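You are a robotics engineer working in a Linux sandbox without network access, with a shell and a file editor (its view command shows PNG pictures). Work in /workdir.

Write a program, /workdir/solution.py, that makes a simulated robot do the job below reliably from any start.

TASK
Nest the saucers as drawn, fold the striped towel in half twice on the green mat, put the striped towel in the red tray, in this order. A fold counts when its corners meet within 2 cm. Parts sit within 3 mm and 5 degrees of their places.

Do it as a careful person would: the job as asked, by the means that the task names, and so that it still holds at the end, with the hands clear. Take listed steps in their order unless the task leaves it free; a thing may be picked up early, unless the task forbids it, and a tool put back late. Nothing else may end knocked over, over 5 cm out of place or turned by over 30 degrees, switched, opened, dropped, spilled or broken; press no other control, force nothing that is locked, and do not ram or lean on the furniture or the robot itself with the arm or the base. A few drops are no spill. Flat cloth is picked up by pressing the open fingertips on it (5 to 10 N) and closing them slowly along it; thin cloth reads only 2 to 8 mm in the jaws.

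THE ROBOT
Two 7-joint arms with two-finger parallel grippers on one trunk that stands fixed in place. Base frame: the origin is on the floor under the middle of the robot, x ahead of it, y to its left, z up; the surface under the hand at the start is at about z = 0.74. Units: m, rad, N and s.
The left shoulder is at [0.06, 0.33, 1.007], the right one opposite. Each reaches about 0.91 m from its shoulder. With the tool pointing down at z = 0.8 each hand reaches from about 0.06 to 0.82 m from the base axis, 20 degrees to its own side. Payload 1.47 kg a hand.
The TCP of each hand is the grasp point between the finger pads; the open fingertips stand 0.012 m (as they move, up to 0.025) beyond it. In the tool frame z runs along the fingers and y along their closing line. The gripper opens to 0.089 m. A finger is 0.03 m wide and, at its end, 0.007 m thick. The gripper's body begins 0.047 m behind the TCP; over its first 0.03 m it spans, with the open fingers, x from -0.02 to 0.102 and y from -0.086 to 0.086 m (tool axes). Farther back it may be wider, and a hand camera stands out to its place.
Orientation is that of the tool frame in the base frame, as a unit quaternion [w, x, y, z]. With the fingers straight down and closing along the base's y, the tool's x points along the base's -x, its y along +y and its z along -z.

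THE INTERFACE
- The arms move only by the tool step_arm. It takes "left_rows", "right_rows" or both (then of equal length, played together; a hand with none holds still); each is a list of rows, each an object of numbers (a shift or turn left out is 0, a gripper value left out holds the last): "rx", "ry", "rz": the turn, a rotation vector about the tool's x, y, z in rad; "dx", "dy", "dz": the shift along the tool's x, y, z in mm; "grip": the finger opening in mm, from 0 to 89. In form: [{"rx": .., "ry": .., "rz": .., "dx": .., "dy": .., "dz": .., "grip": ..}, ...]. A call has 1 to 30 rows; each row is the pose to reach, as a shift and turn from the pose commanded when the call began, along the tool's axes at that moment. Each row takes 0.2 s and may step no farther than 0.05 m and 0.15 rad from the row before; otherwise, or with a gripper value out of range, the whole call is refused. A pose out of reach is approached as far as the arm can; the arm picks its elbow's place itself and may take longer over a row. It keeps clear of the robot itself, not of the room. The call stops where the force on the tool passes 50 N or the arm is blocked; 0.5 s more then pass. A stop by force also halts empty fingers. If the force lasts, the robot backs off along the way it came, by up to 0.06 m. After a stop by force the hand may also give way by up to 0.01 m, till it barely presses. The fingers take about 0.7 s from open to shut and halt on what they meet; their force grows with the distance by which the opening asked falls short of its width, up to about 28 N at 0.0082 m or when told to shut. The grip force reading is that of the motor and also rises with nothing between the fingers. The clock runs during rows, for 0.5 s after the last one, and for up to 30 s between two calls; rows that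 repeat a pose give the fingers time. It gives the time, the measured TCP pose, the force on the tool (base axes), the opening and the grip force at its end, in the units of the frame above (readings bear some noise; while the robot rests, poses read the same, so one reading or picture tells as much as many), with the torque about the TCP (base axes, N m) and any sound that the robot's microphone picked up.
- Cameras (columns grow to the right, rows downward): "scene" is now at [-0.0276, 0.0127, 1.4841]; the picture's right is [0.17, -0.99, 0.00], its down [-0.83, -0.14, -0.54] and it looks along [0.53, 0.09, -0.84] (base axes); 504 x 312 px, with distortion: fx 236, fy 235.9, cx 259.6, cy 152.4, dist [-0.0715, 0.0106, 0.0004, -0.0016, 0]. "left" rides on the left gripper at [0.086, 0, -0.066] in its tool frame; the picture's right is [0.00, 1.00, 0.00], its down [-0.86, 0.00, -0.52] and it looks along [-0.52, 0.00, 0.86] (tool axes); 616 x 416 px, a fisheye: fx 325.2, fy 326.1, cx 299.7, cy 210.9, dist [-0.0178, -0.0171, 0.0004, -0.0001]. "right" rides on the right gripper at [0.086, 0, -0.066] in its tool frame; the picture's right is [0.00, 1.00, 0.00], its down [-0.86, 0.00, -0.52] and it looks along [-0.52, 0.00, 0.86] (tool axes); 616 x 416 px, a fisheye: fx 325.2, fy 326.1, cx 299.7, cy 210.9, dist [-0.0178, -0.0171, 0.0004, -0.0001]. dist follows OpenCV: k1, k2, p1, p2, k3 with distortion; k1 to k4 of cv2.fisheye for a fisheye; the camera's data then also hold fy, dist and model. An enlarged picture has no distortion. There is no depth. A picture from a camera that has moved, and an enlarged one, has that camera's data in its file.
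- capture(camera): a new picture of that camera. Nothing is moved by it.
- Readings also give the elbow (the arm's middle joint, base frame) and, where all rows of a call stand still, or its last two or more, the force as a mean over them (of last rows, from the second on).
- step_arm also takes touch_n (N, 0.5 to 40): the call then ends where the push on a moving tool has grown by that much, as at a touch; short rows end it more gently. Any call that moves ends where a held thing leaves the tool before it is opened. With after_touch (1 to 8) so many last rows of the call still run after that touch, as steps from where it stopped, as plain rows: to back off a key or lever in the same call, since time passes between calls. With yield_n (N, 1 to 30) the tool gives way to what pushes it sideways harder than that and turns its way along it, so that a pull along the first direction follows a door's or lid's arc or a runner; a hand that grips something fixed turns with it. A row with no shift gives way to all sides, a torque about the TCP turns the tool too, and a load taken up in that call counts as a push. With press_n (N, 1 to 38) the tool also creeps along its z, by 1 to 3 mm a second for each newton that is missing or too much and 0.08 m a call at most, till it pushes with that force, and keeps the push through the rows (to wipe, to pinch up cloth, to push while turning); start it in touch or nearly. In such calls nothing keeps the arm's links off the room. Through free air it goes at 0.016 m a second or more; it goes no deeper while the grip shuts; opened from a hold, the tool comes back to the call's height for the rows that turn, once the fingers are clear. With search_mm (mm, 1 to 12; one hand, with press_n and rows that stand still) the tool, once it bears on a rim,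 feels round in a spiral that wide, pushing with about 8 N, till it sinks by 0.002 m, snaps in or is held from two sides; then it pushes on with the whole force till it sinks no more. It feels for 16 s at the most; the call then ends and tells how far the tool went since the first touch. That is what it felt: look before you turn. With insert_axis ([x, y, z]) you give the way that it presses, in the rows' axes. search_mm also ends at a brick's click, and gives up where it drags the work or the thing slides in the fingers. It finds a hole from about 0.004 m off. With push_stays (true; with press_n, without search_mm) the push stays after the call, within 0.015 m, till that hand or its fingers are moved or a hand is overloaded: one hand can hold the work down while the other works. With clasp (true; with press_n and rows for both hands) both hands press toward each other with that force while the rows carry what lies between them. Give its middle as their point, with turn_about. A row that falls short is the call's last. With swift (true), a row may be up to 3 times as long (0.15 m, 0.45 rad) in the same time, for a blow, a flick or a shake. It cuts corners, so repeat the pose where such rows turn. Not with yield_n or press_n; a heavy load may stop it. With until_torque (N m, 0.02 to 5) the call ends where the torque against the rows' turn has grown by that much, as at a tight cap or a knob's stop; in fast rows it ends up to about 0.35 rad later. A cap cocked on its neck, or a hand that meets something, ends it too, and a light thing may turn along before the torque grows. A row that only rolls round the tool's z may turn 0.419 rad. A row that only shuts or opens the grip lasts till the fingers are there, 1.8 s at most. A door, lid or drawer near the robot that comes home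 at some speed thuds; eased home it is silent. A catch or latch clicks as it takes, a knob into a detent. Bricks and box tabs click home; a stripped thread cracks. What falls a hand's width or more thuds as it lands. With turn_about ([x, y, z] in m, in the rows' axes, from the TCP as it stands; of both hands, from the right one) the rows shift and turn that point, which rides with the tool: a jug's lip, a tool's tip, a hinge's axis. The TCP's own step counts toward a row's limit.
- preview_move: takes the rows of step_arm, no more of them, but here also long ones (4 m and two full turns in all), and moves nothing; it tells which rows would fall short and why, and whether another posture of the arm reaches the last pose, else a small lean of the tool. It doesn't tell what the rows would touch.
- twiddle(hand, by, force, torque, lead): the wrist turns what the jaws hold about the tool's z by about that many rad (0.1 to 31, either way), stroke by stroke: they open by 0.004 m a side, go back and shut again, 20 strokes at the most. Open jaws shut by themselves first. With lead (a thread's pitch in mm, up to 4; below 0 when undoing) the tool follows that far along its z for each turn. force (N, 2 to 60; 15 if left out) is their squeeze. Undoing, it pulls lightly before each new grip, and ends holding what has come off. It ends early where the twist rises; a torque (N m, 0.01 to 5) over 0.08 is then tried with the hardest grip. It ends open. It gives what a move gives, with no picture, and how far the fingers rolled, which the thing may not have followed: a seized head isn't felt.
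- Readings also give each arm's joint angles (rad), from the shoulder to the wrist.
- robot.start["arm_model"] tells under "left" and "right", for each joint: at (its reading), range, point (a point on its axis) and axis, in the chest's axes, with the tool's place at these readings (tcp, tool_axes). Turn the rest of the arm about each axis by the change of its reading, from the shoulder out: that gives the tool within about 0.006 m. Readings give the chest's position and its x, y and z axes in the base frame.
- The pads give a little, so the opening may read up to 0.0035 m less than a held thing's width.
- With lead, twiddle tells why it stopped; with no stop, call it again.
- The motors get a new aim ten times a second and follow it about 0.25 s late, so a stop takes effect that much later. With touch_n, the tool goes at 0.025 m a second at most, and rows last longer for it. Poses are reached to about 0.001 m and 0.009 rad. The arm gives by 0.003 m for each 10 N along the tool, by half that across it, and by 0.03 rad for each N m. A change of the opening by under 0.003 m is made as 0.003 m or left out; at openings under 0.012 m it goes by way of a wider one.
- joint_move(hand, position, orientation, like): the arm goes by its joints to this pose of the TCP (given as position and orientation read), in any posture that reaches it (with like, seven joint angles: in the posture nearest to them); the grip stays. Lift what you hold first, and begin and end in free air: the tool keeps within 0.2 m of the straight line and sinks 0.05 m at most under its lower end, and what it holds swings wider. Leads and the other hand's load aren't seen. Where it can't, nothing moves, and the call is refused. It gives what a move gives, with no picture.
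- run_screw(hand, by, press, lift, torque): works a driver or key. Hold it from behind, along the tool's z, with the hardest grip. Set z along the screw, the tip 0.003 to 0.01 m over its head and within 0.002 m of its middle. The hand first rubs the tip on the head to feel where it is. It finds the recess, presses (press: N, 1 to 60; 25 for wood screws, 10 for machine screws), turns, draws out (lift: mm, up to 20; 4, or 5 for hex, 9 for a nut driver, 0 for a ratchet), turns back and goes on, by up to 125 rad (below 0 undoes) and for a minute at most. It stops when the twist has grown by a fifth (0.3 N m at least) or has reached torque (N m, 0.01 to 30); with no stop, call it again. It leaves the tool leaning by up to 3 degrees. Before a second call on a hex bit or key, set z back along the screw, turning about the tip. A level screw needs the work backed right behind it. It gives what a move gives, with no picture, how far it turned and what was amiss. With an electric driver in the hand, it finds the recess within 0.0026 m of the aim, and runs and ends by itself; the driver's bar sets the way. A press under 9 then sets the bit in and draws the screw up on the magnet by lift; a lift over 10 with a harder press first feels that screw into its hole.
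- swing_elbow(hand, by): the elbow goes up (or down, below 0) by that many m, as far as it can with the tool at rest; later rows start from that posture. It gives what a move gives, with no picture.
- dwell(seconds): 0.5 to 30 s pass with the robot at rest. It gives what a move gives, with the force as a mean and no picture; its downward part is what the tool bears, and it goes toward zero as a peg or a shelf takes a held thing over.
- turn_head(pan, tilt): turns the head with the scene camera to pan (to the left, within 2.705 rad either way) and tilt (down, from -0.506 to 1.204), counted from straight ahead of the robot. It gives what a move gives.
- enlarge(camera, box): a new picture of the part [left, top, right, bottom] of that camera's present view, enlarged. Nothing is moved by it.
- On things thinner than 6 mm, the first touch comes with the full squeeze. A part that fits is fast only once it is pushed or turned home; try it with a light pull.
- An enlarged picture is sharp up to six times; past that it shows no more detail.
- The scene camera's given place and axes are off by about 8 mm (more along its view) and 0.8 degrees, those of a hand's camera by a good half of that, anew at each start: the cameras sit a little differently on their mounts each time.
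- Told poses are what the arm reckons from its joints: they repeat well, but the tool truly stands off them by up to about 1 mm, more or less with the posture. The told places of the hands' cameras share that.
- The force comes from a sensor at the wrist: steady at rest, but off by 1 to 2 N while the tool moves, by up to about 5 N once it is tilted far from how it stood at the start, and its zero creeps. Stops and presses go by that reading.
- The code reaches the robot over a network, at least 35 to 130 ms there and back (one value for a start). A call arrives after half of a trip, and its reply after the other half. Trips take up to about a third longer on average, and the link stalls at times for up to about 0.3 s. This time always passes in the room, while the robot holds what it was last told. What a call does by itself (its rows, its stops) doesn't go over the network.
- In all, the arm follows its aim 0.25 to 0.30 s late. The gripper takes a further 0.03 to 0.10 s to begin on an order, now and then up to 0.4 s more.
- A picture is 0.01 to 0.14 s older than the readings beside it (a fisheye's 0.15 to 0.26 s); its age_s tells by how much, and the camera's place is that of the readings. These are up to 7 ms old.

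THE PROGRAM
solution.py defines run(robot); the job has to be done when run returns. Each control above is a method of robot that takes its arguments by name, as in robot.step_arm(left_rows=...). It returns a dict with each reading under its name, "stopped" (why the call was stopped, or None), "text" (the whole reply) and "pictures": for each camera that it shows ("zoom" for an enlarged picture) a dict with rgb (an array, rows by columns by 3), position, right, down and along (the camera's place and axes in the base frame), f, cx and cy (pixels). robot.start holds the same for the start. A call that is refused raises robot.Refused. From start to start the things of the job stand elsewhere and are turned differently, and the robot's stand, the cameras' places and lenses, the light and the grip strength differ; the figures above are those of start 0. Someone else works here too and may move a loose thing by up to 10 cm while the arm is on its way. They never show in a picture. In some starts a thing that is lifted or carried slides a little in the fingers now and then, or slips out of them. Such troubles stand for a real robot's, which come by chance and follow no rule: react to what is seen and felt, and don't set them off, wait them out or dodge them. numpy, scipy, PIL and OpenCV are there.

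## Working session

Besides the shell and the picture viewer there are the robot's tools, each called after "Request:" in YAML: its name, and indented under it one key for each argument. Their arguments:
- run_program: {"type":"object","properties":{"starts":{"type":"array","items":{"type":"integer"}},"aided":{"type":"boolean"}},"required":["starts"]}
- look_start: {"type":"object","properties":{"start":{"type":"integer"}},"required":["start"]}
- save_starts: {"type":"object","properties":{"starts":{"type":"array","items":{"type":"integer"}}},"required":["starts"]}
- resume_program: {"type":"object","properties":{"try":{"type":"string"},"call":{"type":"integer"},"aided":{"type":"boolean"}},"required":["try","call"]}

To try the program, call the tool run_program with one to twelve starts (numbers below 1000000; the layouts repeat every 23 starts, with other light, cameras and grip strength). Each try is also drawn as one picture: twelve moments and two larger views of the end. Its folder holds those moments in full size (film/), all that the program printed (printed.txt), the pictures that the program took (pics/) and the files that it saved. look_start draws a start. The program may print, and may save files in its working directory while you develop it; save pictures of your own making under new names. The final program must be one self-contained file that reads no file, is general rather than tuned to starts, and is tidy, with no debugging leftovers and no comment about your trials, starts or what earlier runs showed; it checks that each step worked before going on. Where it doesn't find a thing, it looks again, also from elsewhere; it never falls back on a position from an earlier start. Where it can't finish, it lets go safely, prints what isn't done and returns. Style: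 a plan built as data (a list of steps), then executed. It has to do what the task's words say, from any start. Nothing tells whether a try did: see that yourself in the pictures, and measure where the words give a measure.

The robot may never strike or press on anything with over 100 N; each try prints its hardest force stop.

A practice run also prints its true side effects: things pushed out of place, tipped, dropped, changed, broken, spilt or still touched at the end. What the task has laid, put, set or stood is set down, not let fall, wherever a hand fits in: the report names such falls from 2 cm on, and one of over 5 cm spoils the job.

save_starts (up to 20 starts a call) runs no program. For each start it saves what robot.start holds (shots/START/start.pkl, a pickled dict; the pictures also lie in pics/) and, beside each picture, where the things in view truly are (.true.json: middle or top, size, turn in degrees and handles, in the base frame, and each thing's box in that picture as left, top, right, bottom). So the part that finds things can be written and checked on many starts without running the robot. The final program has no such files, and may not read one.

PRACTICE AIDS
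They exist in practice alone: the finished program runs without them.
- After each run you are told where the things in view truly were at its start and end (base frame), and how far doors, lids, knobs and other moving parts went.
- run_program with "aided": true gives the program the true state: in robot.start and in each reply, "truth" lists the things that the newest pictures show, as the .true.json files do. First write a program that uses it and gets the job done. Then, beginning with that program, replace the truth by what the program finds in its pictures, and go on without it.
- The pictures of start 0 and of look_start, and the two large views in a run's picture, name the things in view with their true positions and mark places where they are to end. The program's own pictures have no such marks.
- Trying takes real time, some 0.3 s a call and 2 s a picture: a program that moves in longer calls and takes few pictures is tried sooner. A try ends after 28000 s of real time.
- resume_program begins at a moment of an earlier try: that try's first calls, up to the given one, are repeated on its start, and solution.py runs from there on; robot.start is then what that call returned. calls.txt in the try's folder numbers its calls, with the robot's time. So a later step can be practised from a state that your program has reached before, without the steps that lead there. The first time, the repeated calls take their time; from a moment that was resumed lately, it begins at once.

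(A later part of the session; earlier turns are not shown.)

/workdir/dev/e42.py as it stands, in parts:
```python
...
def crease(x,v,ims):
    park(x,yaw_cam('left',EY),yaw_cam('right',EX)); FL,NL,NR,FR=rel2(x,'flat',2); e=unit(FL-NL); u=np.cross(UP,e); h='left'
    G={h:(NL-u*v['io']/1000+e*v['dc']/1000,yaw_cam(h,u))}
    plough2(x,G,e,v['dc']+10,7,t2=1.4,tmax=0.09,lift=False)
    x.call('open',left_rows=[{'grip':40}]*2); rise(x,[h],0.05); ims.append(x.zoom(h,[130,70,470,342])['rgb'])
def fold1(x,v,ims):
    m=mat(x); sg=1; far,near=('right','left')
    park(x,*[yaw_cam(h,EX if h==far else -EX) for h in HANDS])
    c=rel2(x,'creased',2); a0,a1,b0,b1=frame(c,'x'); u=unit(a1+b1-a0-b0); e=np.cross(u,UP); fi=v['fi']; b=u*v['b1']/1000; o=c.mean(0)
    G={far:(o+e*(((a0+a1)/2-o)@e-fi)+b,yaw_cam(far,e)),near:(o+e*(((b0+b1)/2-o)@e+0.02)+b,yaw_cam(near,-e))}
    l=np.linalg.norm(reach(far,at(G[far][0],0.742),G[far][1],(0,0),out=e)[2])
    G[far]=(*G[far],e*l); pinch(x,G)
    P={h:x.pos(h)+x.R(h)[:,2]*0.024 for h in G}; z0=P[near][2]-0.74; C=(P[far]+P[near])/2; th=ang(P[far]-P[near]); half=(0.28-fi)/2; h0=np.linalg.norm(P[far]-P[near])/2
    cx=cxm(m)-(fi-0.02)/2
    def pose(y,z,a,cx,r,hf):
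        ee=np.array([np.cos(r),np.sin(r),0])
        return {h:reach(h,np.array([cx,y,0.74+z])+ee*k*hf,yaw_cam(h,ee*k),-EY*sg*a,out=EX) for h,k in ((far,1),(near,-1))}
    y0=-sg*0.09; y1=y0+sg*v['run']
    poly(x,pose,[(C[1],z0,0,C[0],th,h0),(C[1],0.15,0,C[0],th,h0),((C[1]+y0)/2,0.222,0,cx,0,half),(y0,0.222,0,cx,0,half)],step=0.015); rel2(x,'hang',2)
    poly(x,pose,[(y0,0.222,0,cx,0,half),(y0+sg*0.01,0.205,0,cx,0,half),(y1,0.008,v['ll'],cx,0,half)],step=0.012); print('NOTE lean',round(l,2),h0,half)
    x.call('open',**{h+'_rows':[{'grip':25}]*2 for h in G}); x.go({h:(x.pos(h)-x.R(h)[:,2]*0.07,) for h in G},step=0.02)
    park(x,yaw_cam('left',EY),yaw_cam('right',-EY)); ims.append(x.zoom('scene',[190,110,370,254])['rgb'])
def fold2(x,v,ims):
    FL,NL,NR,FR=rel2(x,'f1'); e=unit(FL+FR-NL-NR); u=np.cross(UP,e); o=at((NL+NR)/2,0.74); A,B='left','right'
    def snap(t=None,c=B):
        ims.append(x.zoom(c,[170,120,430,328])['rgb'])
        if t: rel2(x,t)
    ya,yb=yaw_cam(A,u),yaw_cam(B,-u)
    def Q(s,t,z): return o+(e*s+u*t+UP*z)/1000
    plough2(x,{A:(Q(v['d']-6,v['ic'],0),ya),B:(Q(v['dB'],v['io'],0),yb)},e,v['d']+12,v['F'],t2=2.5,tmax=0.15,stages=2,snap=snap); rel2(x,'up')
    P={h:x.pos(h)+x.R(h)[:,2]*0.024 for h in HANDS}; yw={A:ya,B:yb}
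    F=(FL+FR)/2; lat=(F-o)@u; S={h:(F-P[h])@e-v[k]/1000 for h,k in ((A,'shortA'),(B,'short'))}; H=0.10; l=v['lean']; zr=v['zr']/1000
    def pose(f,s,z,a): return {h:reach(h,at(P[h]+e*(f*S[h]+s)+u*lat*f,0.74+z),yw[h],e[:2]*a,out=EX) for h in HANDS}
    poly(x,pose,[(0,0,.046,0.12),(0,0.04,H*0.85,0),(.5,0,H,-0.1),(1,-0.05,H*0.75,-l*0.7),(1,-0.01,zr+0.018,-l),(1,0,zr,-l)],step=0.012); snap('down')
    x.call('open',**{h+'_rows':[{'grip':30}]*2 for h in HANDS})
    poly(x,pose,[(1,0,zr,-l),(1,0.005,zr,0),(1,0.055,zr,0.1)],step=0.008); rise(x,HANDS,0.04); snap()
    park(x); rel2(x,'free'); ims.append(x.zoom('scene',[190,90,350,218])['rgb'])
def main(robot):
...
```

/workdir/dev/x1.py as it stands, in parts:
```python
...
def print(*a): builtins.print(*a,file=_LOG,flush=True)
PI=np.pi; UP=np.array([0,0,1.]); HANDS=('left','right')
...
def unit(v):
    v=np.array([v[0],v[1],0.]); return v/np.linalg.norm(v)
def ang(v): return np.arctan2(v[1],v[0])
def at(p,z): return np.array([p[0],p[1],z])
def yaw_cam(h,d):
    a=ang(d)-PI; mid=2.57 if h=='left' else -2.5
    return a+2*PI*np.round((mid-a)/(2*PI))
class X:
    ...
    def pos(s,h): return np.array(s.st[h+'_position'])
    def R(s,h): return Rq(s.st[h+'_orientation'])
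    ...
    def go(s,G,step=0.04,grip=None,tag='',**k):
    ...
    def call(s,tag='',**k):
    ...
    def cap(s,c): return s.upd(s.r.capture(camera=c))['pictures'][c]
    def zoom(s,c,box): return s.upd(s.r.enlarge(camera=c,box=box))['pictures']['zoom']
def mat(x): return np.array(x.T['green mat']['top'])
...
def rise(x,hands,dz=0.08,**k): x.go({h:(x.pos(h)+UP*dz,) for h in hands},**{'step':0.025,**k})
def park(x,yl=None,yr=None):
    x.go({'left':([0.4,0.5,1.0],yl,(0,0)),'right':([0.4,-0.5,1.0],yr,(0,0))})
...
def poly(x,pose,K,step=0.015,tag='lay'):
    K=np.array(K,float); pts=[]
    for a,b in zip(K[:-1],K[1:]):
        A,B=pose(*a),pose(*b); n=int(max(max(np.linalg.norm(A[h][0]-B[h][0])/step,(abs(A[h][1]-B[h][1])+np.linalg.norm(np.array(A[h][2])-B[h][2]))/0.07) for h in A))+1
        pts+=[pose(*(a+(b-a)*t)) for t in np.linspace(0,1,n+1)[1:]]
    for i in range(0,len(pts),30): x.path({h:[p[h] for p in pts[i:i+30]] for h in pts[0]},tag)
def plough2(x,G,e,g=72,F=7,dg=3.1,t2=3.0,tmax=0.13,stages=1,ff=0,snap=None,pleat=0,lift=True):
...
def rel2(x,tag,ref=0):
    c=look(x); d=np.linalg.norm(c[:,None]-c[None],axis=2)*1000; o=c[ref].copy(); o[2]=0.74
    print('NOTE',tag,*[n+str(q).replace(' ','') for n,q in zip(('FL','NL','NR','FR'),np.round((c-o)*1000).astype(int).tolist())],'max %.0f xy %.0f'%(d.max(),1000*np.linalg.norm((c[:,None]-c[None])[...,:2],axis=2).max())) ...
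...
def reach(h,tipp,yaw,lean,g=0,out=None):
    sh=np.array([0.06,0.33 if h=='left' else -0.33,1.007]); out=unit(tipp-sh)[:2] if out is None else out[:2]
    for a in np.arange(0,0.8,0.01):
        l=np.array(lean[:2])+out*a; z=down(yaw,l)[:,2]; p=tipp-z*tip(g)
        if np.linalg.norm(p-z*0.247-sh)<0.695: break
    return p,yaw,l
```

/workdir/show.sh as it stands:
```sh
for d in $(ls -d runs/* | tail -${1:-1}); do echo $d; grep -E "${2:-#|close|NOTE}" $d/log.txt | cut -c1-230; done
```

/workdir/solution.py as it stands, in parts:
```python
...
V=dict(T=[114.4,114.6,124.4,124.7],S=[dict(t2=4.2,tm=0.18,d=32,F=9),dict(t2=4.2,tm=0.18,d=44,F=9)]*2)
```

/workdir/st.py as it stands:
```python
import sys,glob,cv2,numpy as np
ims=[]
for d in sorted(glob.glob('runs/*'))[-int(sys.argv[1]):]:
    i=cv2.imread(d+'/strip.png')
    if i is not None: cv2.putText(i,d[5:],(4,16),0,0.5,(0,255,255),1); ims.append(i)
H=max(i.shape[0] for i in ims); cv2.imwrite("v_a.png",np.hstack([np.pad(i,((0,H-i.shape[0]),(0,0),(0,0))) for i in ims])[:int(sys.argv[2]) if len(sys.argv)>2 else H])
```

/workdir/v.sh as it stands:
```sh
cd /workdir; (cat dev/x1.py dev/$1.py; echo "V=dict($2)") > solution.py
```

```bash
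cd /workdir; sh show.sh 2 "#|NOTE|press|close"; python3 st.py 2
```

```text
runs/075_start6
NOTE {'t2': 4.2, 'tm': 0.18, 'd': 44, 'F': 9}
NOTE packet FL[0,0,1] NL[-5,5,6] NR[-3,-6,5] FR[-1,3,3] max 11 xy 11
123.7 press left [0.5273, -0.0577, 0.7614] F [-3.5, 1.3, 9.3] T [0.05, 0.1, -0.05] op 0.0648 3.2 
128.1 close left [0.5291, -0.0346, 0.7673] F [0.4, -3.4, 8.5] T [0.03, 0.05, 0.01] op 0.0052 7.2 
NOTE plough [0.0052] [(0.0048, 4.4)]
NOTE up [[0, 0, 0], [-9, 13, 52], [-19, 10, 33], [-14, 11, 32]] max 54
runs/076_start6
NOTE {'t2': 4.2, 'tm': 0.18, 'd': 32, 'F': 9}
NOTE packet FL[0,0,1] NL[-5,5,6] NR[-3,-6,5] FR[-1,3,3] max 11 xy 11
123.5 press left [0.529, -0.0646, 0.7643] F [-3.6, 1.7, 9.6] T [0.15, 0.07, 0.02] op 0.0524 2.0 
127.2 close left [0.5292, -0.048, 0.7683] F [-1.5, -3.1, 8.9] T [0.03, -0.06, -0.03] op 0.006 9.3 
NOTE plough [0.006] [(0.0036, 3.3)]
NOTE up [[0, 0, 0], [-19, 6, 43], [-17, 4, 41], [-6, 11, 35]] max 47
```

View /workdir/v_a.png

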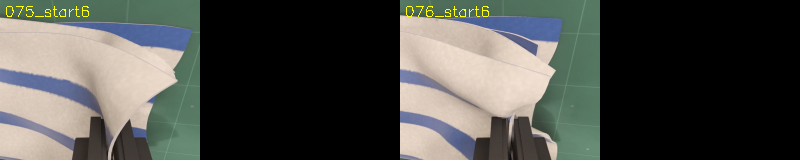

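```bash
cd /workdir; cat > dev/e47.py <<'E'
EX=np.array([1.,0,0]); EY=np.array([0,1.,0])
def carry(x,v,ims):
    c=rel2(x,'packet'); m=mat(x); h='left'; K=c.mean(0); t=x.T['striped towel']; C=np.array(t['corners'])
    lf=C[np.argsort(-C[:,1])[:2]]; lf=lf[np.argsort(lf[:,0])]; u=unit(lf[1]-lf[0]); e=np.cross(u,UP); o=at(lf[0],0.74)
    def snap(t=None,box=[60,0,540,384]):
        ims.append(x.zoom(h,box)['rgb'])
        if t:
            x.cap('scene'); c=np.array(x.T['striped towel']['own_corners']); print('NOTE',t,np.round((c-c[0])*1000).astype(int).tolist(),'max',round(1000*np.linalg.norm(c[:,None]-c[None],axis=2).max()),x.st[h+'_opening'])
    yw=yaw_cam(h,u); p=o+u*v['t']/1000
    plough2(x,{h:(p+e*v['d']/1000,yw)},e,v['d']+16,v['F'],t2=v['t2'],tmax=v['tm']); snap('up',[160,90,440,314])
    P=x.pos(h)+x.R(h)[:,2]*0.024; T=np.array(x.T['linen tray']['top']); gx=T[0]+(v['t']/1000-0.075); y1=yaw_cam(h,EX); rim=T[1]-0.135
    def pose(px,py,z,a,yw): return {h:reach(h,np.array([px,py,0.74+z]),yw,-EY*a,out=EX)}
    H=0.26
    poly(x,pose,[(P[0],P[1],P[2]-0.74,0.1,yw),(P[0],P[1]-0.05,0.14,0,yw),(P[0],P[1]-0.12,H,0,yw)],step=0.015); snap('hang')
    K=[(gx,rim+a/1000,z/1000,l,y1) for a,z,l in v['K']]
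    poly(x,pose,[(P[0],P[1]-0.12,H,0,yw),(gx,K[0][1],H,K[0][3],y1),K[0]],step=0.025); snap('over')
    poly(x,pose,K[:3],step=0.01); snap('mid'); poly(x,pose,K[2:],step=0.01); snap('down')
    x.call('open',left_rows=[{'grip':25}]*2); x.go({h:(x.pos(h)-x.R(h)[:,2]*0.08,)},step=0.02)
    snap('end'); print('NOTE in tray',np.round((np.array(x.T['striped towel']['corners'])-T)*1000).astype(int).tolist())
def main(robot):
    v=dict(t=75,d=24,F=9,t2=5,tm=0.18,K=[(-30,235,0.0),(30,200,0.1),(150,130,0.3),(225,25,0.5)])
    k=int(np.argmin(np.abs(np.array(V['T'])-robot.start['time']))); v.update(V['S'][k]); print('NOTE',V['S'][k],robot.start['time'])
    x=X(robot); x.cap('scene'); ims=[]
    try: carry(x,v,ims)
    finally:
        ims=[cv2.resize((255*(i/255.)**0.7).astype(np.uint8),(200,160),interpolation=cv2.INTER_AREA) for i in ims]; ims+=[ims[0]*0]*(-len(ims)%2); n=len(ims)//2
        cv2.imwrite('strip.png',np.hstack([np.vstack(ims[:n]),np.vstack(ims[n:])])[...,::-1])
E
sh v.sh e47 "T=[114.4,114.6,124.4,124.7],S=[dict(d=24),dict(d=33)]*2"
```

```text
(no output)
```

Request:
resume_program:
  try: "064_start6"
  call: 59
  aided: true

```text
start 6: the program ran to its end; ended at 149 s after 25 calls; force stops 0; side effects: none; picture: runs/077_start6/film.png
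truly, at the start (base frame, m): blue mixing saucer middle [0.29, -0.413, 0.753], turned 78.0 degrees; green mixing saucer middle [0.463, -0.311, 0.755], turned -106.0 degrees; yellow mixing saucer middle [0.37, -0.28, 0.755], turned -143.0 degrees; orange mixing saucer middle [0.528, -0.409, 0.754], turned 123.0 degrees; red mixing saucer middle [0.392, -0.403, 0.755], turned 78.0 degrees; saucer lid middle [0.248, -0.294, 0.76], turned 140.0 degrees; striped towel middle [0.306, 0.424, 0.728], its own corners [[0.482, 0.558, 0.664], [0.184, 0.556, 0.632], [0.178, 0.246, 0.684], [0.431, 0.212, 0.744]], 78% lying open; green mat top [0.425, 0.05, 0.74], turned -90.0 degrees; linen tray top [0.625, 0.425, 0.744], turned -90.0 degrees; saucer board middle [0.425, -0.305, 0.743], turned -90.0 degrees; saucer stand middle [0.555, -0.257, 0.753], turned -90.0 degrees; red tray middle [0.625, 0.425, 0.752], turned -90.0 degrees
truly, at the end (base frame, m): blue mixing saucer middle [0.29, -0.413, 0.753], turned 78.0 degrees; green mixing saucer middle [0.463, -0.311, 0.755], turned -106.0 degrees; yellow mixing saucer middle [0.37, -0.28, 0.755], turned -143.0 degrees; orange mixing saucer middle [0.528, -0.409, 0.754], turned 123.0 degrees; red mixing saucer middle [0.392, -0.403, 0.755], turned 78.0 degrees; saucer lid middle [0.248, -0.294, 0.76], turned 140.0 degrees; striped towel middle [0.615, 0.448, 0.753], its own corners [[0.682, 0.343, 0.745], [0.669, 0.359, 0.75], [0.692, 0.351, 0.749], [0.689, 0.35, 0.747]], 27% lying open; green mat top [0.425, 0.05, 0.74], turned -90.0 degrees; linen tray top [0.626, 0.432, 0.744], turned -90.0 degrees; red tray middle [0.626, 0.432, 0.752], turned -90.0 degrees; saucer board middle [0.425, -0.305, 0.743], turned -90.0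 degrees; saucer stand middle [0.555, -0.257, 0.753], turned -90.0 degrees; saucer leaflet middle [0.879, 0.215, 0.873], turned -90.0 degrees
```

Request:
resume_program:
  try: "064_start6"
  call: 57
  aided: true

```text
start 6: the program ran to its end; ended at 147 s after 25 calls; force stops 0; side effects: none; picture: runs/078_start6/film.png
truly, at the start (base frame, m): blue mixing saucer middle [0.29, -0.413, 0.753], turned 78.0 degrees; green mixing saucer middle [0.463, -0.311, 0.755], turned -106.0 degrees; yellow mixing saucer middle [0.37, -0.28, 0.755], turned -143.0 degrees; orange mixing saucer middle [0.528, -0.409, 0.754], turned 123.0 degrees; red mixing saucer middle [0.392, -0.403, 0.755], turned 78.0 degrees; saucer lid middle [0.248, -0.294, 0.76], turned 140.0 degrees; striped towel middle [0.306, 0.424, 0.728], its own corners [[0.482, 0.558, 0.664], [0.184, 0.556, 0.632], [0.178, 0.246, 0.684], [0.431, 0.212, 0.744]], 78% lying open; green mat top [0.425, 0.05, 0.74], turned -90.0 degrees; linen tray top [0.625, 0.425, 0.744], turned -90.0 degrees; saucer board middle [0.425, -0.305, 0.743], turned -90.0 degrees; saucer stand middle [0.555, -0.257, 0.753], turned -90.0 degrees; red tray middle [0.625, 0.425, 0.752], turned -90.0 degrees
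truly, at the end (base frame, m): blue mixing saucer middle [0.29, -0.413, 0.753], turned 78.0 degrees; green mixing saucer middle [0.463, -0.311, 0.755], turned -106.0 degrees; yellow mixing saucer middle [0.37, -0.28, 0.755], turned -143.0 degrees; orange mixing saucer middle [0.528, -0.409, 0.754], turned 123.0 degrees; red mixing saucer middle [0.392, -0.403, 0.755], turned 78.0 degrees; saucer lid middle [0.248, -0.294, 0.76], turned 140.0 degrees; striped towel middle [0.618, 0.449, 0.752], its own corners [[0.69, 0.348, 0.745], [0.68, 0.358, 0.75], [0.702, 0.357, 0.749], [0.69, 0.354, 0.747]], 26% lying open; green mat top [0.425, 0.05, 0.74], turned -90.0 degrees; linen tray top [0.626, 0.432, 0.744], turned -90.0 degrees; red tray middle [0.626, 0.432, 0.752], turned -90.0 degrees; saucer board middle [0.425, -0.305, 0.743], turned -90.0 degrees; saucer stand middle [0.555, -0.257, 0.753], turned -90.0 degrees; saucer leaflet middle [0.879, 0.215, 0.873], turned -90.0 degrees
```

```bash
cd /workdir; sh show.sh 2 "#|NOTE|press|close"; python3 st.py 2
```

```text
runs/077_start6
NOTE {'d': 33} 114.6
NOTE packet FL[0,0,1] NL[-5,5,6] NR[-3,-6,5] FR[-1,3,3] max 11 xy 11
122.3 press left [0.5329, 0.1329, 0.765] F [-3.7, 1.5, 8.7] T [0.28, 0.14, 0.08] op 0.0492 1.8 
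126.3 close left [0.5341, 0.1131, 0.7673] F [-0.4, 2.2, 7.7] T [-0.03, -0.01, 0.01] op 0.008 26.8 
NOTE plough [0.008] [(0.0032, 27.6)]
NOTE up [[0, 0, 0], [-2, 12, 5], [-1, -2, 4], [-1, 3, 2]] max 14 0.0032
NOTE hang [[0, 0, 0], [-12, -8, 26], [8, -13, 13], [5, -8, 10]] max 30 0.0032
NOTE over [[0, 0, 0], [-12, -13, 26], [10, -17, 14], [6, -7, 9]] max 31 0.0032
NOTE mid [[0, 0, 0], [-13, 16, 5], [10, 8, 4], [7, 7, 2]] max 24 0.0032
NOTE down [[0, 0, 0], [-13, 16, 5], [10, 8, 4], [7, 7, 2]] max 24 0.0032
NOTE end [[0, 0, 0], [-13, 16, 5], [10, 8, 4], [7, 7, 2]] max 24 0.0252
NOTE in tray [[-71, 121, 38], [-79, -87, 10], [67, -74, 5], [52, 116, 29]]
runs/078_start6
NOTE {'d': 24} 114.4
NOTE packet FL[0,0,1] NL[-5,5,6] NR[-3,-6,5] FR[-1,3,3] max 11 xy 11
122.2 press left [0.5319, 0.1376, 0.7662] F [-4.6, 1.9, 9.4] T [0.25, 0.08, 0.08] op 0.04 1.5 
125.0 close left [0.5317, 0.1221, 0.7666] F [-1.3, 3.2, 7.5] T [-0.01, 0.07, -0.02] op 0.0092 27.3 
NOTE plough [0.0092] [(0.0036, 10.9)]
NOTE up [[0, 0, 0], [-4, 9, 5], [-1, -3, 4], [-1, 3, 2]] max 12 0.0036
NOTE hang [[0, 0, 0], [-7, -9, 22], [13, -11, 17], [-3, -6, 10]] max 25 0.0036
NOTE over [[0, 0, 0], [-9, -19, 21], [13, -23, 17], [-6, -6, 9]] max 31 0.0036
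NOTE mid [[0, 0, 0], [-10, 11, 5], [12, 10, 4], [-1, 7, 2]] max 22 0.0036
NOTE down [[0, 0, 0], [-10, 10, 5], [12, 10, 4], [0, 6, 2]] max 22 0.0036
NOTE end [[0, 0, 0], [-10, 10, 5], [12, 9, 4], [0, 6, 2]] max 22 0.0256
NOTE in tray [[-73, 118, 39], [-69, -88, 15], [77, -68, 5], [59, 110, 51]]
```

View /workdir/v_a.png

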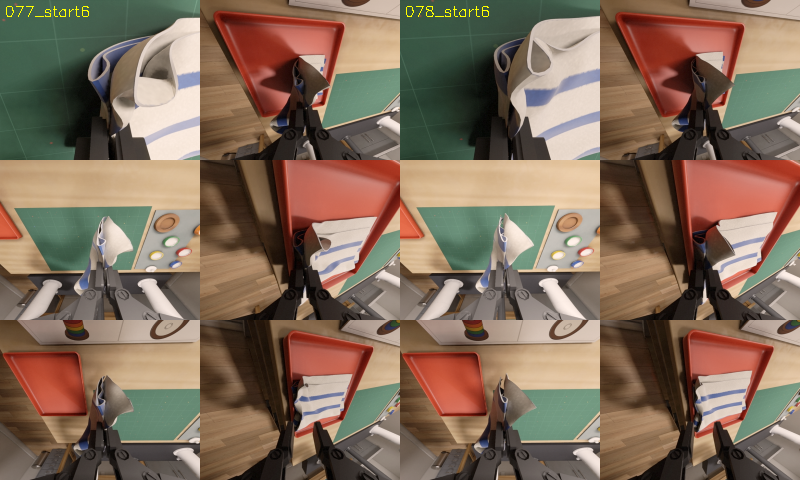

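```bash
cd /workdir; python3 - <<'E'
s=open('dev/e47.py').read()
a=s.index("    H=0.26"); b=s.index("    x.call('open'")
s=s[:a]+'''    if v['sled']:
        H=v['sled']/1000; end=np.array([gx,rim+v['K'][-1][0]/1000]); p=P[:2].copy(); L=0.14; tail=p+e[:2]*L; pts=[(P[0],P[1],P[2]-0.74,0.1,yw)]
        W=[P[:2]-e[:2]*0.001,np.array([gx+0.015,min(P[1]+0.6*(gx-P[0])+0.03,end[1]-0.1)]),end-[0,0.04]]
        for a,b in zip(W[:-1],W[1:]):
            for q in np.linspace(a,b,int(np.linalg.norm(b-a)/0.015)+2)[1:]:
                d=unit(q-tail); tail=q-d[:2]*L; pts.append((q[0],q[1],H,0.3,y1+ang(d)-PI/2))
        def pose2(px,py,z,a,yw): return {h:reach(h,np.array([px,py,0.74+z]),yw,-np.array([-np.sin(yw-y1),np.cos(yw-y1)])*a,out=EX)}
        n=len(pts)//2; poly(x,pose2,pts[:n+1],step=0.02); snap('s1'); poly(x,pose2,pts[n:],step=0.02); snap('s2'); snap()
        poly(x,pose2,[pts[-1],(end[0],end[1],0.025,0.5,pts[-1][4])]); snap('down')
    else:
'''+''.join('    '+l+'\n' for l in s[a:b].splitlines())+s[b:]
s=s.replace("K=[(-30,235,0.0),(30,200,0.1),(150,130,0.3),(225,25,0.5)]","sled=0,K=[(-30,235,0.0),(20,200,0.1),(130,130,0.3),(205,25,0.5)]")
open('dev/e47.py','w').write(s)
E
sh v.sh e47 "T=[114.4,114.6,124.4,124.7],S=[dict(sled=75),dict(t=100),dict(sled=75),dict(t=75)]"
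```

```text
(no output)
```

Request:
resume_program:
  try: "064_start6"
  call: 59
  aided: true

```text
start 6: the program ran to its end; ended at 146 s after 25 calls; force stops 0; side effects: none; picture: runs/079_start6/film.png
truly, at the start (base frame, m): blue mixing saucer middle [0.29, -0.413, 0.753], turned 78.0 degrees; green mixing saucer middle [0.463, -0.311, 0.755], turned -106.0 degrees; yellow mixing saucer middle [0.37, -0.28, 0.755], turned -143.0 degrees; orange mixing saucer middle [0.528, -0.409, 0.754], turned 123.0 degrees; red mixing saucer middle [0.392, -0.403, 0.755], turned 78.0 degrees; saucer lid middle [0.248, -0.294, 0.76], turned 140.0 degrees; striped towel middle [0.306, 0.424, 0.728], its own corners [[0.482, 0.558, 0.664], [0.184, 0.556, 0.632], [0.178, 0.246, 0.684], [0.431, 0.212, 0.744]], 78% lying open; green mat top [0.425, 0.05, 0.74], turned -90.0 degrees; linen tray top [0.625, 0.425, 0.744], turned -90.0 degrees; saucer board middle [0.425, -0.305, 0.743], turned -90.0 degrees; saucer stand middle [0.555, -0.257, 0.753], turned -90.0 degrees; red tray middle [0.625, 0.425, 0.752], turned -90.0 degrees
truly, at the end (base frame, m): blue mixing saucer middle [0.29, -0.413, 0.753], turned 78.0 degrees; green mixing saucer middle [0.463, -0.311, 0.755], turned -106.0 degrees; yellow mixing saucer middle [0.37, -0.28, 0.755], turned -143.0 degrees; orange mixing saucer middle [0.528, -0.409, 0.754], turned 123.0 degrees; red mixing saucer middle [0.392, -0.403, 0.755], turned 78.0 degrees; saucer lid middle [0.248, -0.294, 0.76], turned 140.0 degrees; striped towel middle [0.624, 0.41, 0.754], its own corners [[0.706, 0.323, 0.768], [0.675, 0.329, 0.767], [0.705, 0.323, 0.774], [0.71, 0.326, 0.761]], 25%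 lying open; green mat top [0.425, 0.05, 0.74], turned -90.0 degrees; linen tray top [0.625, 0.425, 0.744], turned -90.0 degrees; red tray middle [0.625, 0.425, 0.752], turned -90.0 degrees; saucer board middle [0.425, -0.305, 0.743], turned -90.0 degrees; saucer stand middle [0.555, -0.257, 0.753], turned -90.0 degrees; saucer leaflet middle [0.879, 0.215, 0.873], turned -90.0 degrees
```

Request:
resume_program:
  try: "064_start6"
  call: 57
  aided: true

```text
start 6: the program ran to its end; ended at 140 s after 23 calls; force stops 0; side effects: none; picture: runs/080_start6/film.png
truly, at the start (base frame, m): blue mixing saucer middle [0.29, -0.413, 0.753], turned 78.0 degrees; green mixing saucer middle [0.463, -0.311, 0.755], turned -106.0 degrees; yellow mixing saucer middle [0.37, -0.28, 0.755], turned -143.0 degrees; orange mixing saucer middle [0.528, -0.409, 0.754], turned 123.0 degrees; red mixing saucer middle [0.392, -0.403, 0.755], turned 78.0 degrees; saucer lid middle [0.248, -0.294, 0.76], turned 140.0 degrees; striped towel middle [0.306, 0.424, 0.728], its own corners [[0.482, 0.558, 0.664], [0.184, 0.556, 0.632], [0.178, 0.246, 0.684], [0.431, 0.212, 0.744]], 78% lying open; green mat top [0.425, 0.05, 0.74], turned -90.0 degrees; linen tray top [0.625, 0.425, 0.744], turned -90.0 degrees; saucer board middle [0.425, -0.305, 0.743], turned -90.0 degrees; saucer stand middle [0.555, -0.257, 0.753], turned -90.0 degrees; red tray middle [0.625, 0.425, 0.752], turned -90.0 degrees
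truly, at the end (base frame, m): blue mixing saucer middle [0.29, -0.413, 0.753], turned 78.0 degrees; green mixing saucer middle [0.463, -0.311, 0.755], turned -106.0 degrees; yellow mixing saucer middle [0.37, -0.28, 0.755], turned -143.0 degrees; orange mixing saucer middle [0.528, -0.409, 0.754], turned 123.0 degrees; red mixing saucer middle [0.392, -0.403, 0.755], turned 78.0 degrees; saucer lid middle [0.248, -0.294, 0.76], turned 140.0 degrees; striped towel middle [0.616, 0.419, 0.75], its own corners [[0.685, 0.324, 0.766], [0.683, 0.331, 0.761], [0.687, 0.327, 0.766], [0.686, 0.326, 0.764]], 25% lying open; green mat top [0.425, 0.05, 0.74], turned -90.0 degrees; linen tray top [0.625, 0.425, 0.744], turned -90.0 degrees; red tray middle [0.625, 0.425, 0.752], turned -90.0 degrees; saucer board middle [0.425, -0.305, 0.743], turned -90.0 degrees; saucer stand middle [0.555, -0.257, 0.753], turned -90.0 degrees; saucer leaflet middle [0.879, 0.215, 0.873], turned -90.0 degrees
```

Request:
resume_program:
  try: "064_start18"
  call: 59
  aided: true

```text
start 18: the program ran to its end; ended at 159 s after 25 calls; force stops 0; side effects: none; picture: runs/081_start18/film.png
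truly, at the start (base frame, m): blue mixing saucer middle [0.681, -0.308, 0.755], turned -4.0 degrees; green mixing saucer middle [0.431, -0.349, 0.755], turned -90.0 degrees; yellow mixing saucer middle [0.552, -0.143, 0.753], turned 69.0 degrees; orange mixing saucer middle [0.608, -0.303, 0.755], turned -90.0 degrees; red mixing saucer middle [0.521, -0.284, 0.755], turned -11.0 degrees; saucer lid middle [0.41, -0.181, 0.76], turned -141.0 degrees; striped towel middle [0.456, 0.402, 0.738], its own corners [[0.626, 0.605, 0.741], [0.329, 0.624, 0.723], [0.325, 0.209, 0.691], [0.587, 0.184, 0.744]], 95% lying open; green mat top [0.575, 0.1, 0.74], turned -90.0 degrees; linen tray top [0.775, 0.475, 0.744], turned -90.0 degrees; saucer board middle [0.575, -0.255, 0.743], turned -90.0 degrees; saucer stand middle [0.705, -0.207, 0.753], turned -90.0 degrees
truly, at the end (base frame, m): blue mixing saucer middle [0.681, -0.308, 0.755], turned -4.0 degrees; green mixing saucer middle [0.431, -0.349, 0.755], turned -90.0 degrees; yellow mixing saucer middle [0.552, -0.144, 0.753], turned 71.0 degrees; orange mixing saucer middle [0.608, -0.303, 0.755], turned -90.0 degrees; red mixing saucer middle [0.521, -0.284, 0.755], turned -11.0 degrees; saucer lid middle [0.41, -0.181, 0.76], turned -141.0 degrees; striped towel middle [0.785, 0.469, 0.751], its own corners [[0.862, 0.374, 0.75], [0.863, 0.383, 0.753], [0.889, 0.391, 0.745], [0.866, 0.38, 0.749]], 28% lying open; green mat top [0.575, 0.1, 0.74], turned -90.0 degrees; linen tray top [0.775, 0.476, 0.744], turned -90.0 degrees; red tray middle [0.775, 0.476, 0.752], turned -90.0 degrees; saucer board middle [0.575, -0.255, 0.743], turned -90.0 degrees; saucer leaflet middle [1.026, 0.248, 0.873], turned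 -90.0 degrees
```

Request:
resume_program:
  try: "064_start18"
  call: 57
  aided: true

```text
start 18: the program ran to its end; ended at 158 s after 24 calls; force stops 0; side effects: none; picture: runs/082_start18/film.png
truly, at the start (base frame, m): blue mixing saucer middle [0.681, -0.308, 0.755], turned -4.0 degrees; green mixing saucer middle [0.431, -0.349, 0.755], turned -90.0 degrees; yellow mixing saucer middle [0.552, -0.143, 0.753], turned 69.0 degrees; orange mixing saucer middle [0.608, -0.303, 0.755], turned -90.0 degrees; red mixing saucer middle [0.521, -0.284, 0.755], turned -11.0 degrees; saucer lid middle [0.41, -0.181, 0.76], turned -141.0 degrees; striped towel middle [0.456, 0.402, 0.738], its own corners [[0.626, 0.605, 0.741], [0.329, 0.624, 0.723], [0.325, 0.209, 0.691], [0.587, 0.184, 0.744]], 95% lying open; green mat top [0.575, 0.1, 0.74], turned -90.0 degrees; linen tray top [0.775, 0.475, 0.744], turned -90.0 degrees; saucer board middle [0.575, -0.255, 0.743], turned -90.0 degrees; saucer stand middle [0.705, -0.207, 0.753], turned -90.0 degrees
truly, at the end (base frame, m): blue mixing saucer middle [0.681, -0.308, 0.755], turned -4.0 degrees; green mixing saucer middle [0.431, -0.349, 0.755], turned -90.0 degrees; yellow mixing saucer middle [0.552, -0.144, 0.753], turned 71.0 degrees; orange mixing saucer middle [0.608, -0.303, 0.755], turned -90.0 degrees; red mixing saucer middle [0.521, -0.284, 0.755], turned -11.0 degrees; saucer lid middle [0.41, -0.181, 0.76], turned -141.0 degrees; striped towel middle [0.784, 0.472, 0.751], its own corners [[0.866, 0.375, 0.745], [0.862, 0.39, 0.75], [0.877, 0.386, 0.745], [0.861, 0.378, 0.748]], 27% lying open; green mat top [0.575, 0.1, 0.74], turned -90.0 degrees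; linen tray top [0.775, 0.476, 0.744], turned -90.0 degrees; red tray middle [0.775, 0.476, 0.752], turned -90.0 degrees; saucer board middle [0.575, -0.255, 0.743], turned -90.0 degrees; saucer leaflet middle [1.026, 0.248, 0.873], turned -90.0 degrees
```

```bash
cd /workdir; sh show.sh 4 "#|NOTE|press"; python3 st.py 4
```

```text
runs/079_start6
NOTE {'t': 100} 114.6
NOTE packet FL[0,0,1] NL[-5,5,6] NR[-3,-6,5] FR[-1,3,3] max 11 xy 11
121.7 press left [0.5571, 0.138, 0.7663] F [-4.1, 1.4, 8.4] T [0.21, 0.17, 0.07] op 0.04 1.2 
NOTE plough [0.004] [(0.004, 3.5)]
NOTE up [[0, 0, 0], [-3, 13, 5], [-3, -5, 4], [-1, 3, 2]] max 18 0.004
NOTE hang [[0, 0, 0], [-31, -41, 20], [-2, -45, 4], [3, -32, 11]] max 55 0.004
NOTE over [[0, 0, 0], [-33, -48, 17], [-2, -54, 2], [1, -27, 9]] max 61 0.004
NOTE mid [[0, 0, 0], [-33, -20, 9], [-2, -30, 1], [3, -19, 7]] max 40 0.004
NOTE down [[0, 0, 0], [-31, 6, -1], [-1, 0, 6], [4, 3, -7]] max 36 0.004
NOTE end [[0, 0, 0], [-31, 6, -1], [-1, 0, 6], [4, 3, -7]] max 36 0.0248
NOTE in tray [[-68, 83, 11], [-62, -123, 35], [85, -99, 17], [71, 78, 11]]
runs/080_start6
NOTE {'sled': 75} 114.4
NOTE packet FL[0,0,1] NL[-5,5,6] NR[-3,-6,5] FR[-1,3,3] max 11 xy 11
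122.2 press left [0.5319, 0.1376, 0.7662] F [-4.6, 1.9, 9.4] T [0.25, 0.08, 0.08] op 0.04 1.5 
NOTE plough [0.0092] [(0.0036, 10.9)]
NOTE up [[0, 0, 0], [-4, 9, 5], [-1, -3, 4], [-1, 3, 2]] max 12 0.0036
NOTE s1 [[0, 0, 0], [0, 11, 5], [-1, 0, 4], [0, 4, 2]] max 12 0.0036
NOTE s2 [[0, 0, 0], [-3, 7, -7], [1, 3, -1], [0, 2, -3]] max 10 0.0036
NOTE down [[0, 0, 0], [-3, 7, -5], [2, 3, 0], [1, 2, -2]] max 9 0.0036
NOTE end [[0, 0, 0], [-2, 7, -5], [2, 3, 0], [1, 2, -2]] max 9 0.0256
NOTE in tray [[-73, 95, 16], [-85, -103, 28], [60, -101, 22], [64, 100, 17]]
runs/081_start18
NOTE {'t': 75} 124.7
NOTE packet FL[0,0,1] NL[-6,0,6] NR[5,-9,3] FR[-6,-3,3] max 15 xy 14
132.2 press left [0.6146, 0.1313, 0.7666] F [-4.4, 2.7, 9.3] T [0.26, 0.14, 0.08] op 0.0407 1.3 
NOTE plough [0.0076] [(0.0053, 18.1)]
NOTE up [[0, 0, 0], [-7, 3, 6], [6, -5, 1], [-6, -2, 2]] max 16 0.0053
NOTE hang [[0, 0, 0], [-9, -3, 18], [18, -19, 18], [2, -6, 10]] max 32 0.0057
NOTE over [[0, 0, 0], [-12, -28, 17], [0, -43, 17], [3, -7, 11]] max 46 0.0057
NOTE mid [[0, 0, 0], [-2, -17, 5], [26, -7, 12], [3, -10, 9]] max 31 0.0053
NOTE down [[0, 0, 0], [1, 8, 3], [27, 16, -4], [4, 6, 0]] max 32 0.0032
NOTE end [[0, 0, 0], [1, 9, 3], [27, 17, -5], [4, 6, -1]] max 32 0.0252
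NOTE in tray [[-73, 81, 18], [-38, -118, 34], [114, -84, 1], [71, 105, 29]]
runs/082_start18
NOTE {'sled': 75} 124.4
NOTE packet FL[0,0,1] NL[-6,0,6] NR[5,-9,3] FR[-6,-3,3] max 15 xy 14
131.9 press left [0.614, 0.1313, 0.7666] F [-3.6, 2.1, 8.0] T [0.21, 0.1, 0.06] op 0.0407 1.0 
NOTE plough [0.0071] [(0.0032, 28.2)]
NOTE up [[0, 0, 0], [-7, 2, 6], [6, -6, 1], [-5, -2, 2]] max 16 0.0032
NOTE s1 [[0, 0, 0], [-1, 9, 5], [8, -3, 1], [-5, 2, 2]] max 16 0.0032
NOTE s2 [[0, 0, 0], [-5, 8, -3], [10, 5, -5], [-5, 2, 1]] max 16 0.0032
NOTE down [[0, 0, 0], [-4, 15, 5], [11, 11, 0], [-5, 3, 3]] max 18 0.0032
NOTE end [[0, 0, 0], [-4, 15, 5], [11, 11, 0], [-5, 3, 3]] max 18 0.0252
NOTE in tray [[-72, 85, 15], [-42, -116, 28], [102, -89, 1], [71, 105, 30]]
```

View /workdir/v_a.png

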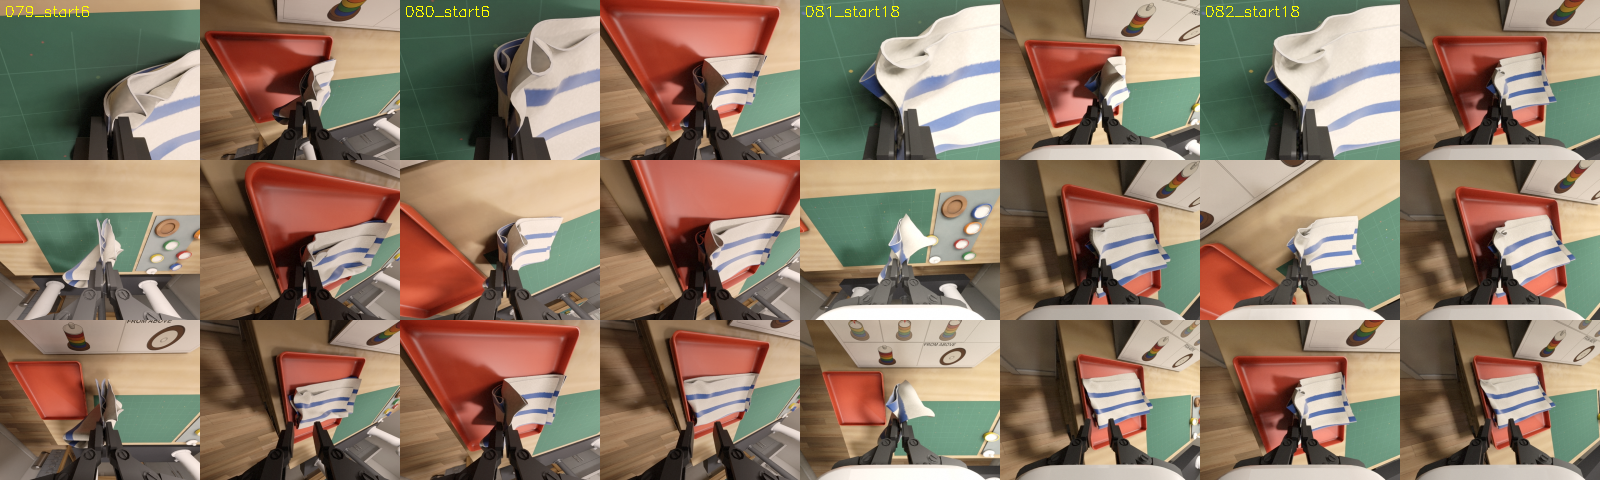

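```bash
cd /workdir; python3 - <<'E'
s=open('dev/e42.py').read()
s=s.replace("    park(x,yaw_cam('left',EY),yaw_cam('right',-EY)); ims.append(x.zoom('scene',[190,110,370,254])['rgb'])","    x.go({'left':(x.pos('left')+[0,0.15,0.05],),'right':(x.pos('right')+[-0.03,-0.15,0.1],)}); park(x,yaw_cam('left',EY),yaw_cam('right',-EY)); ims.append(x.zoom('scene',[170,90,390,266])['rgb'])")
s=s.replace("stages=2,snap=snap); rel2(x,'up')","stages=1); snap('up')").replace("rise(x,HANDS,0.04); snap()","rise(x,HANDS,0.04)").replace("rise(x,[h],0.05); ims.append(x.zoom(h,[130,70,470,342])['rgb'])","rise(x,[h],0.05)").replace("FL,NL,NR,FR=rel2(x,'flat',2);","FL,NL,NR,FR=rel2(x,'flat',2); ims.append(x.zoom('scene',[130,60,390,268])['rgb']);")
s=s.replace("x.zoom('scene',[190,90,350,218])","x.zoom('scene',[180,80,360,224])")
s=s[:s.index('def main')]+'''def carry(x,v,ims):
    h='left'; t=x.T['striped towel']; C=np.array(t['corners']); T=mat(x)+[0.2,0.375,0]
    lf=C[np.argsort(-C[:,1])[:2]]; lf=lf[np.argsort(lf[:,0])]; u=unit(lf[1]-lf[0]); e=np.cross(u,UP); p=at(lf.mean(0),0.74); yw=yaw_cam(h,u)
    plough2(x,{h:(p+e*0.024,yw)},e,40,9,t2=5,tmax=0.18)
    P=x.pos(h)+x.R(h)[:,2]*0.024; y1=yaw_cam(h,EX); gx=T[0]
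    end=np.array([gx,T[1]+0.082]); L=0.14; tail=P[:2]+e[:2]*L; pts=[(P[0],P[1],P[2]-0.74,0.1,yw)]
    W=[P[:2]-e[:2]*0.001,np.array([gx+0.015,min(P[1]+0.6*(gx-P[0])+0.03,end[1]-0.1)]),end-[0,0.03]]
    for a,b in zip(W[:-1],W[1:]):
        for q in np.linspace(a,b,int(np.linalg.norm(b-a)/0.015)+2)[1:]:
            d=unit(q-tail); tail=q-d[:2]*L; pts.append((q[0],q[1],0.07,0.2,y1+ang(d)-PI/2))
    def pose(px,py,z,a,yw): return {h:reach(h,np.array([px,py,0.74+z]),yw,-np.array([-np.sin(yw-y1),np.cos(yw-y1)])*a,out=EX)}
    poly(x,pose,pts+[(end[0],end[1],0.025,0.4,pts[-1][4])],step=0.02)
    x.call('open',left_rows=[{'grip':22}]*2); x.go({h:(x.pos(h)-x.R(h)[:,2]*0.08,)},step=0.02)
    ims.append(x.zoom(h,[60,0,540,384])['rgb']); c=np.array(x.T['striped towel']['own_corners']); print('NOTE tray',np.round((c-c[0])*1000).astype(int).tolist(),'max',round(1000*np.linalg.norm(c[:,None]-c[None],axis=2).max()),np.round((np.array(x.T['striped towel']['corners'])-T)*1000).astype(int).tolist())
'''+s[s.index('def main'):].replace("        fold2(x,v,ims)\n","        fold2(x,v,ims); carry(x,v,ims)\n").replace("(200,160)","(160,128)").replace("ims+=[ims[0]*0]*(-len(ims)%2); n=len(ims)//2","ims+=[ims[0]*0]*(6-len(ims))").replace("np.hstack([np.vstack(ims[:n]),np.vstack(ims[n:])])","np.vstack(ims)")
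open('dev/e48.py','w').write(s)
E
sh v.sh e48 "T=[0],S=[dict()]"
```

```text
(no output)
```

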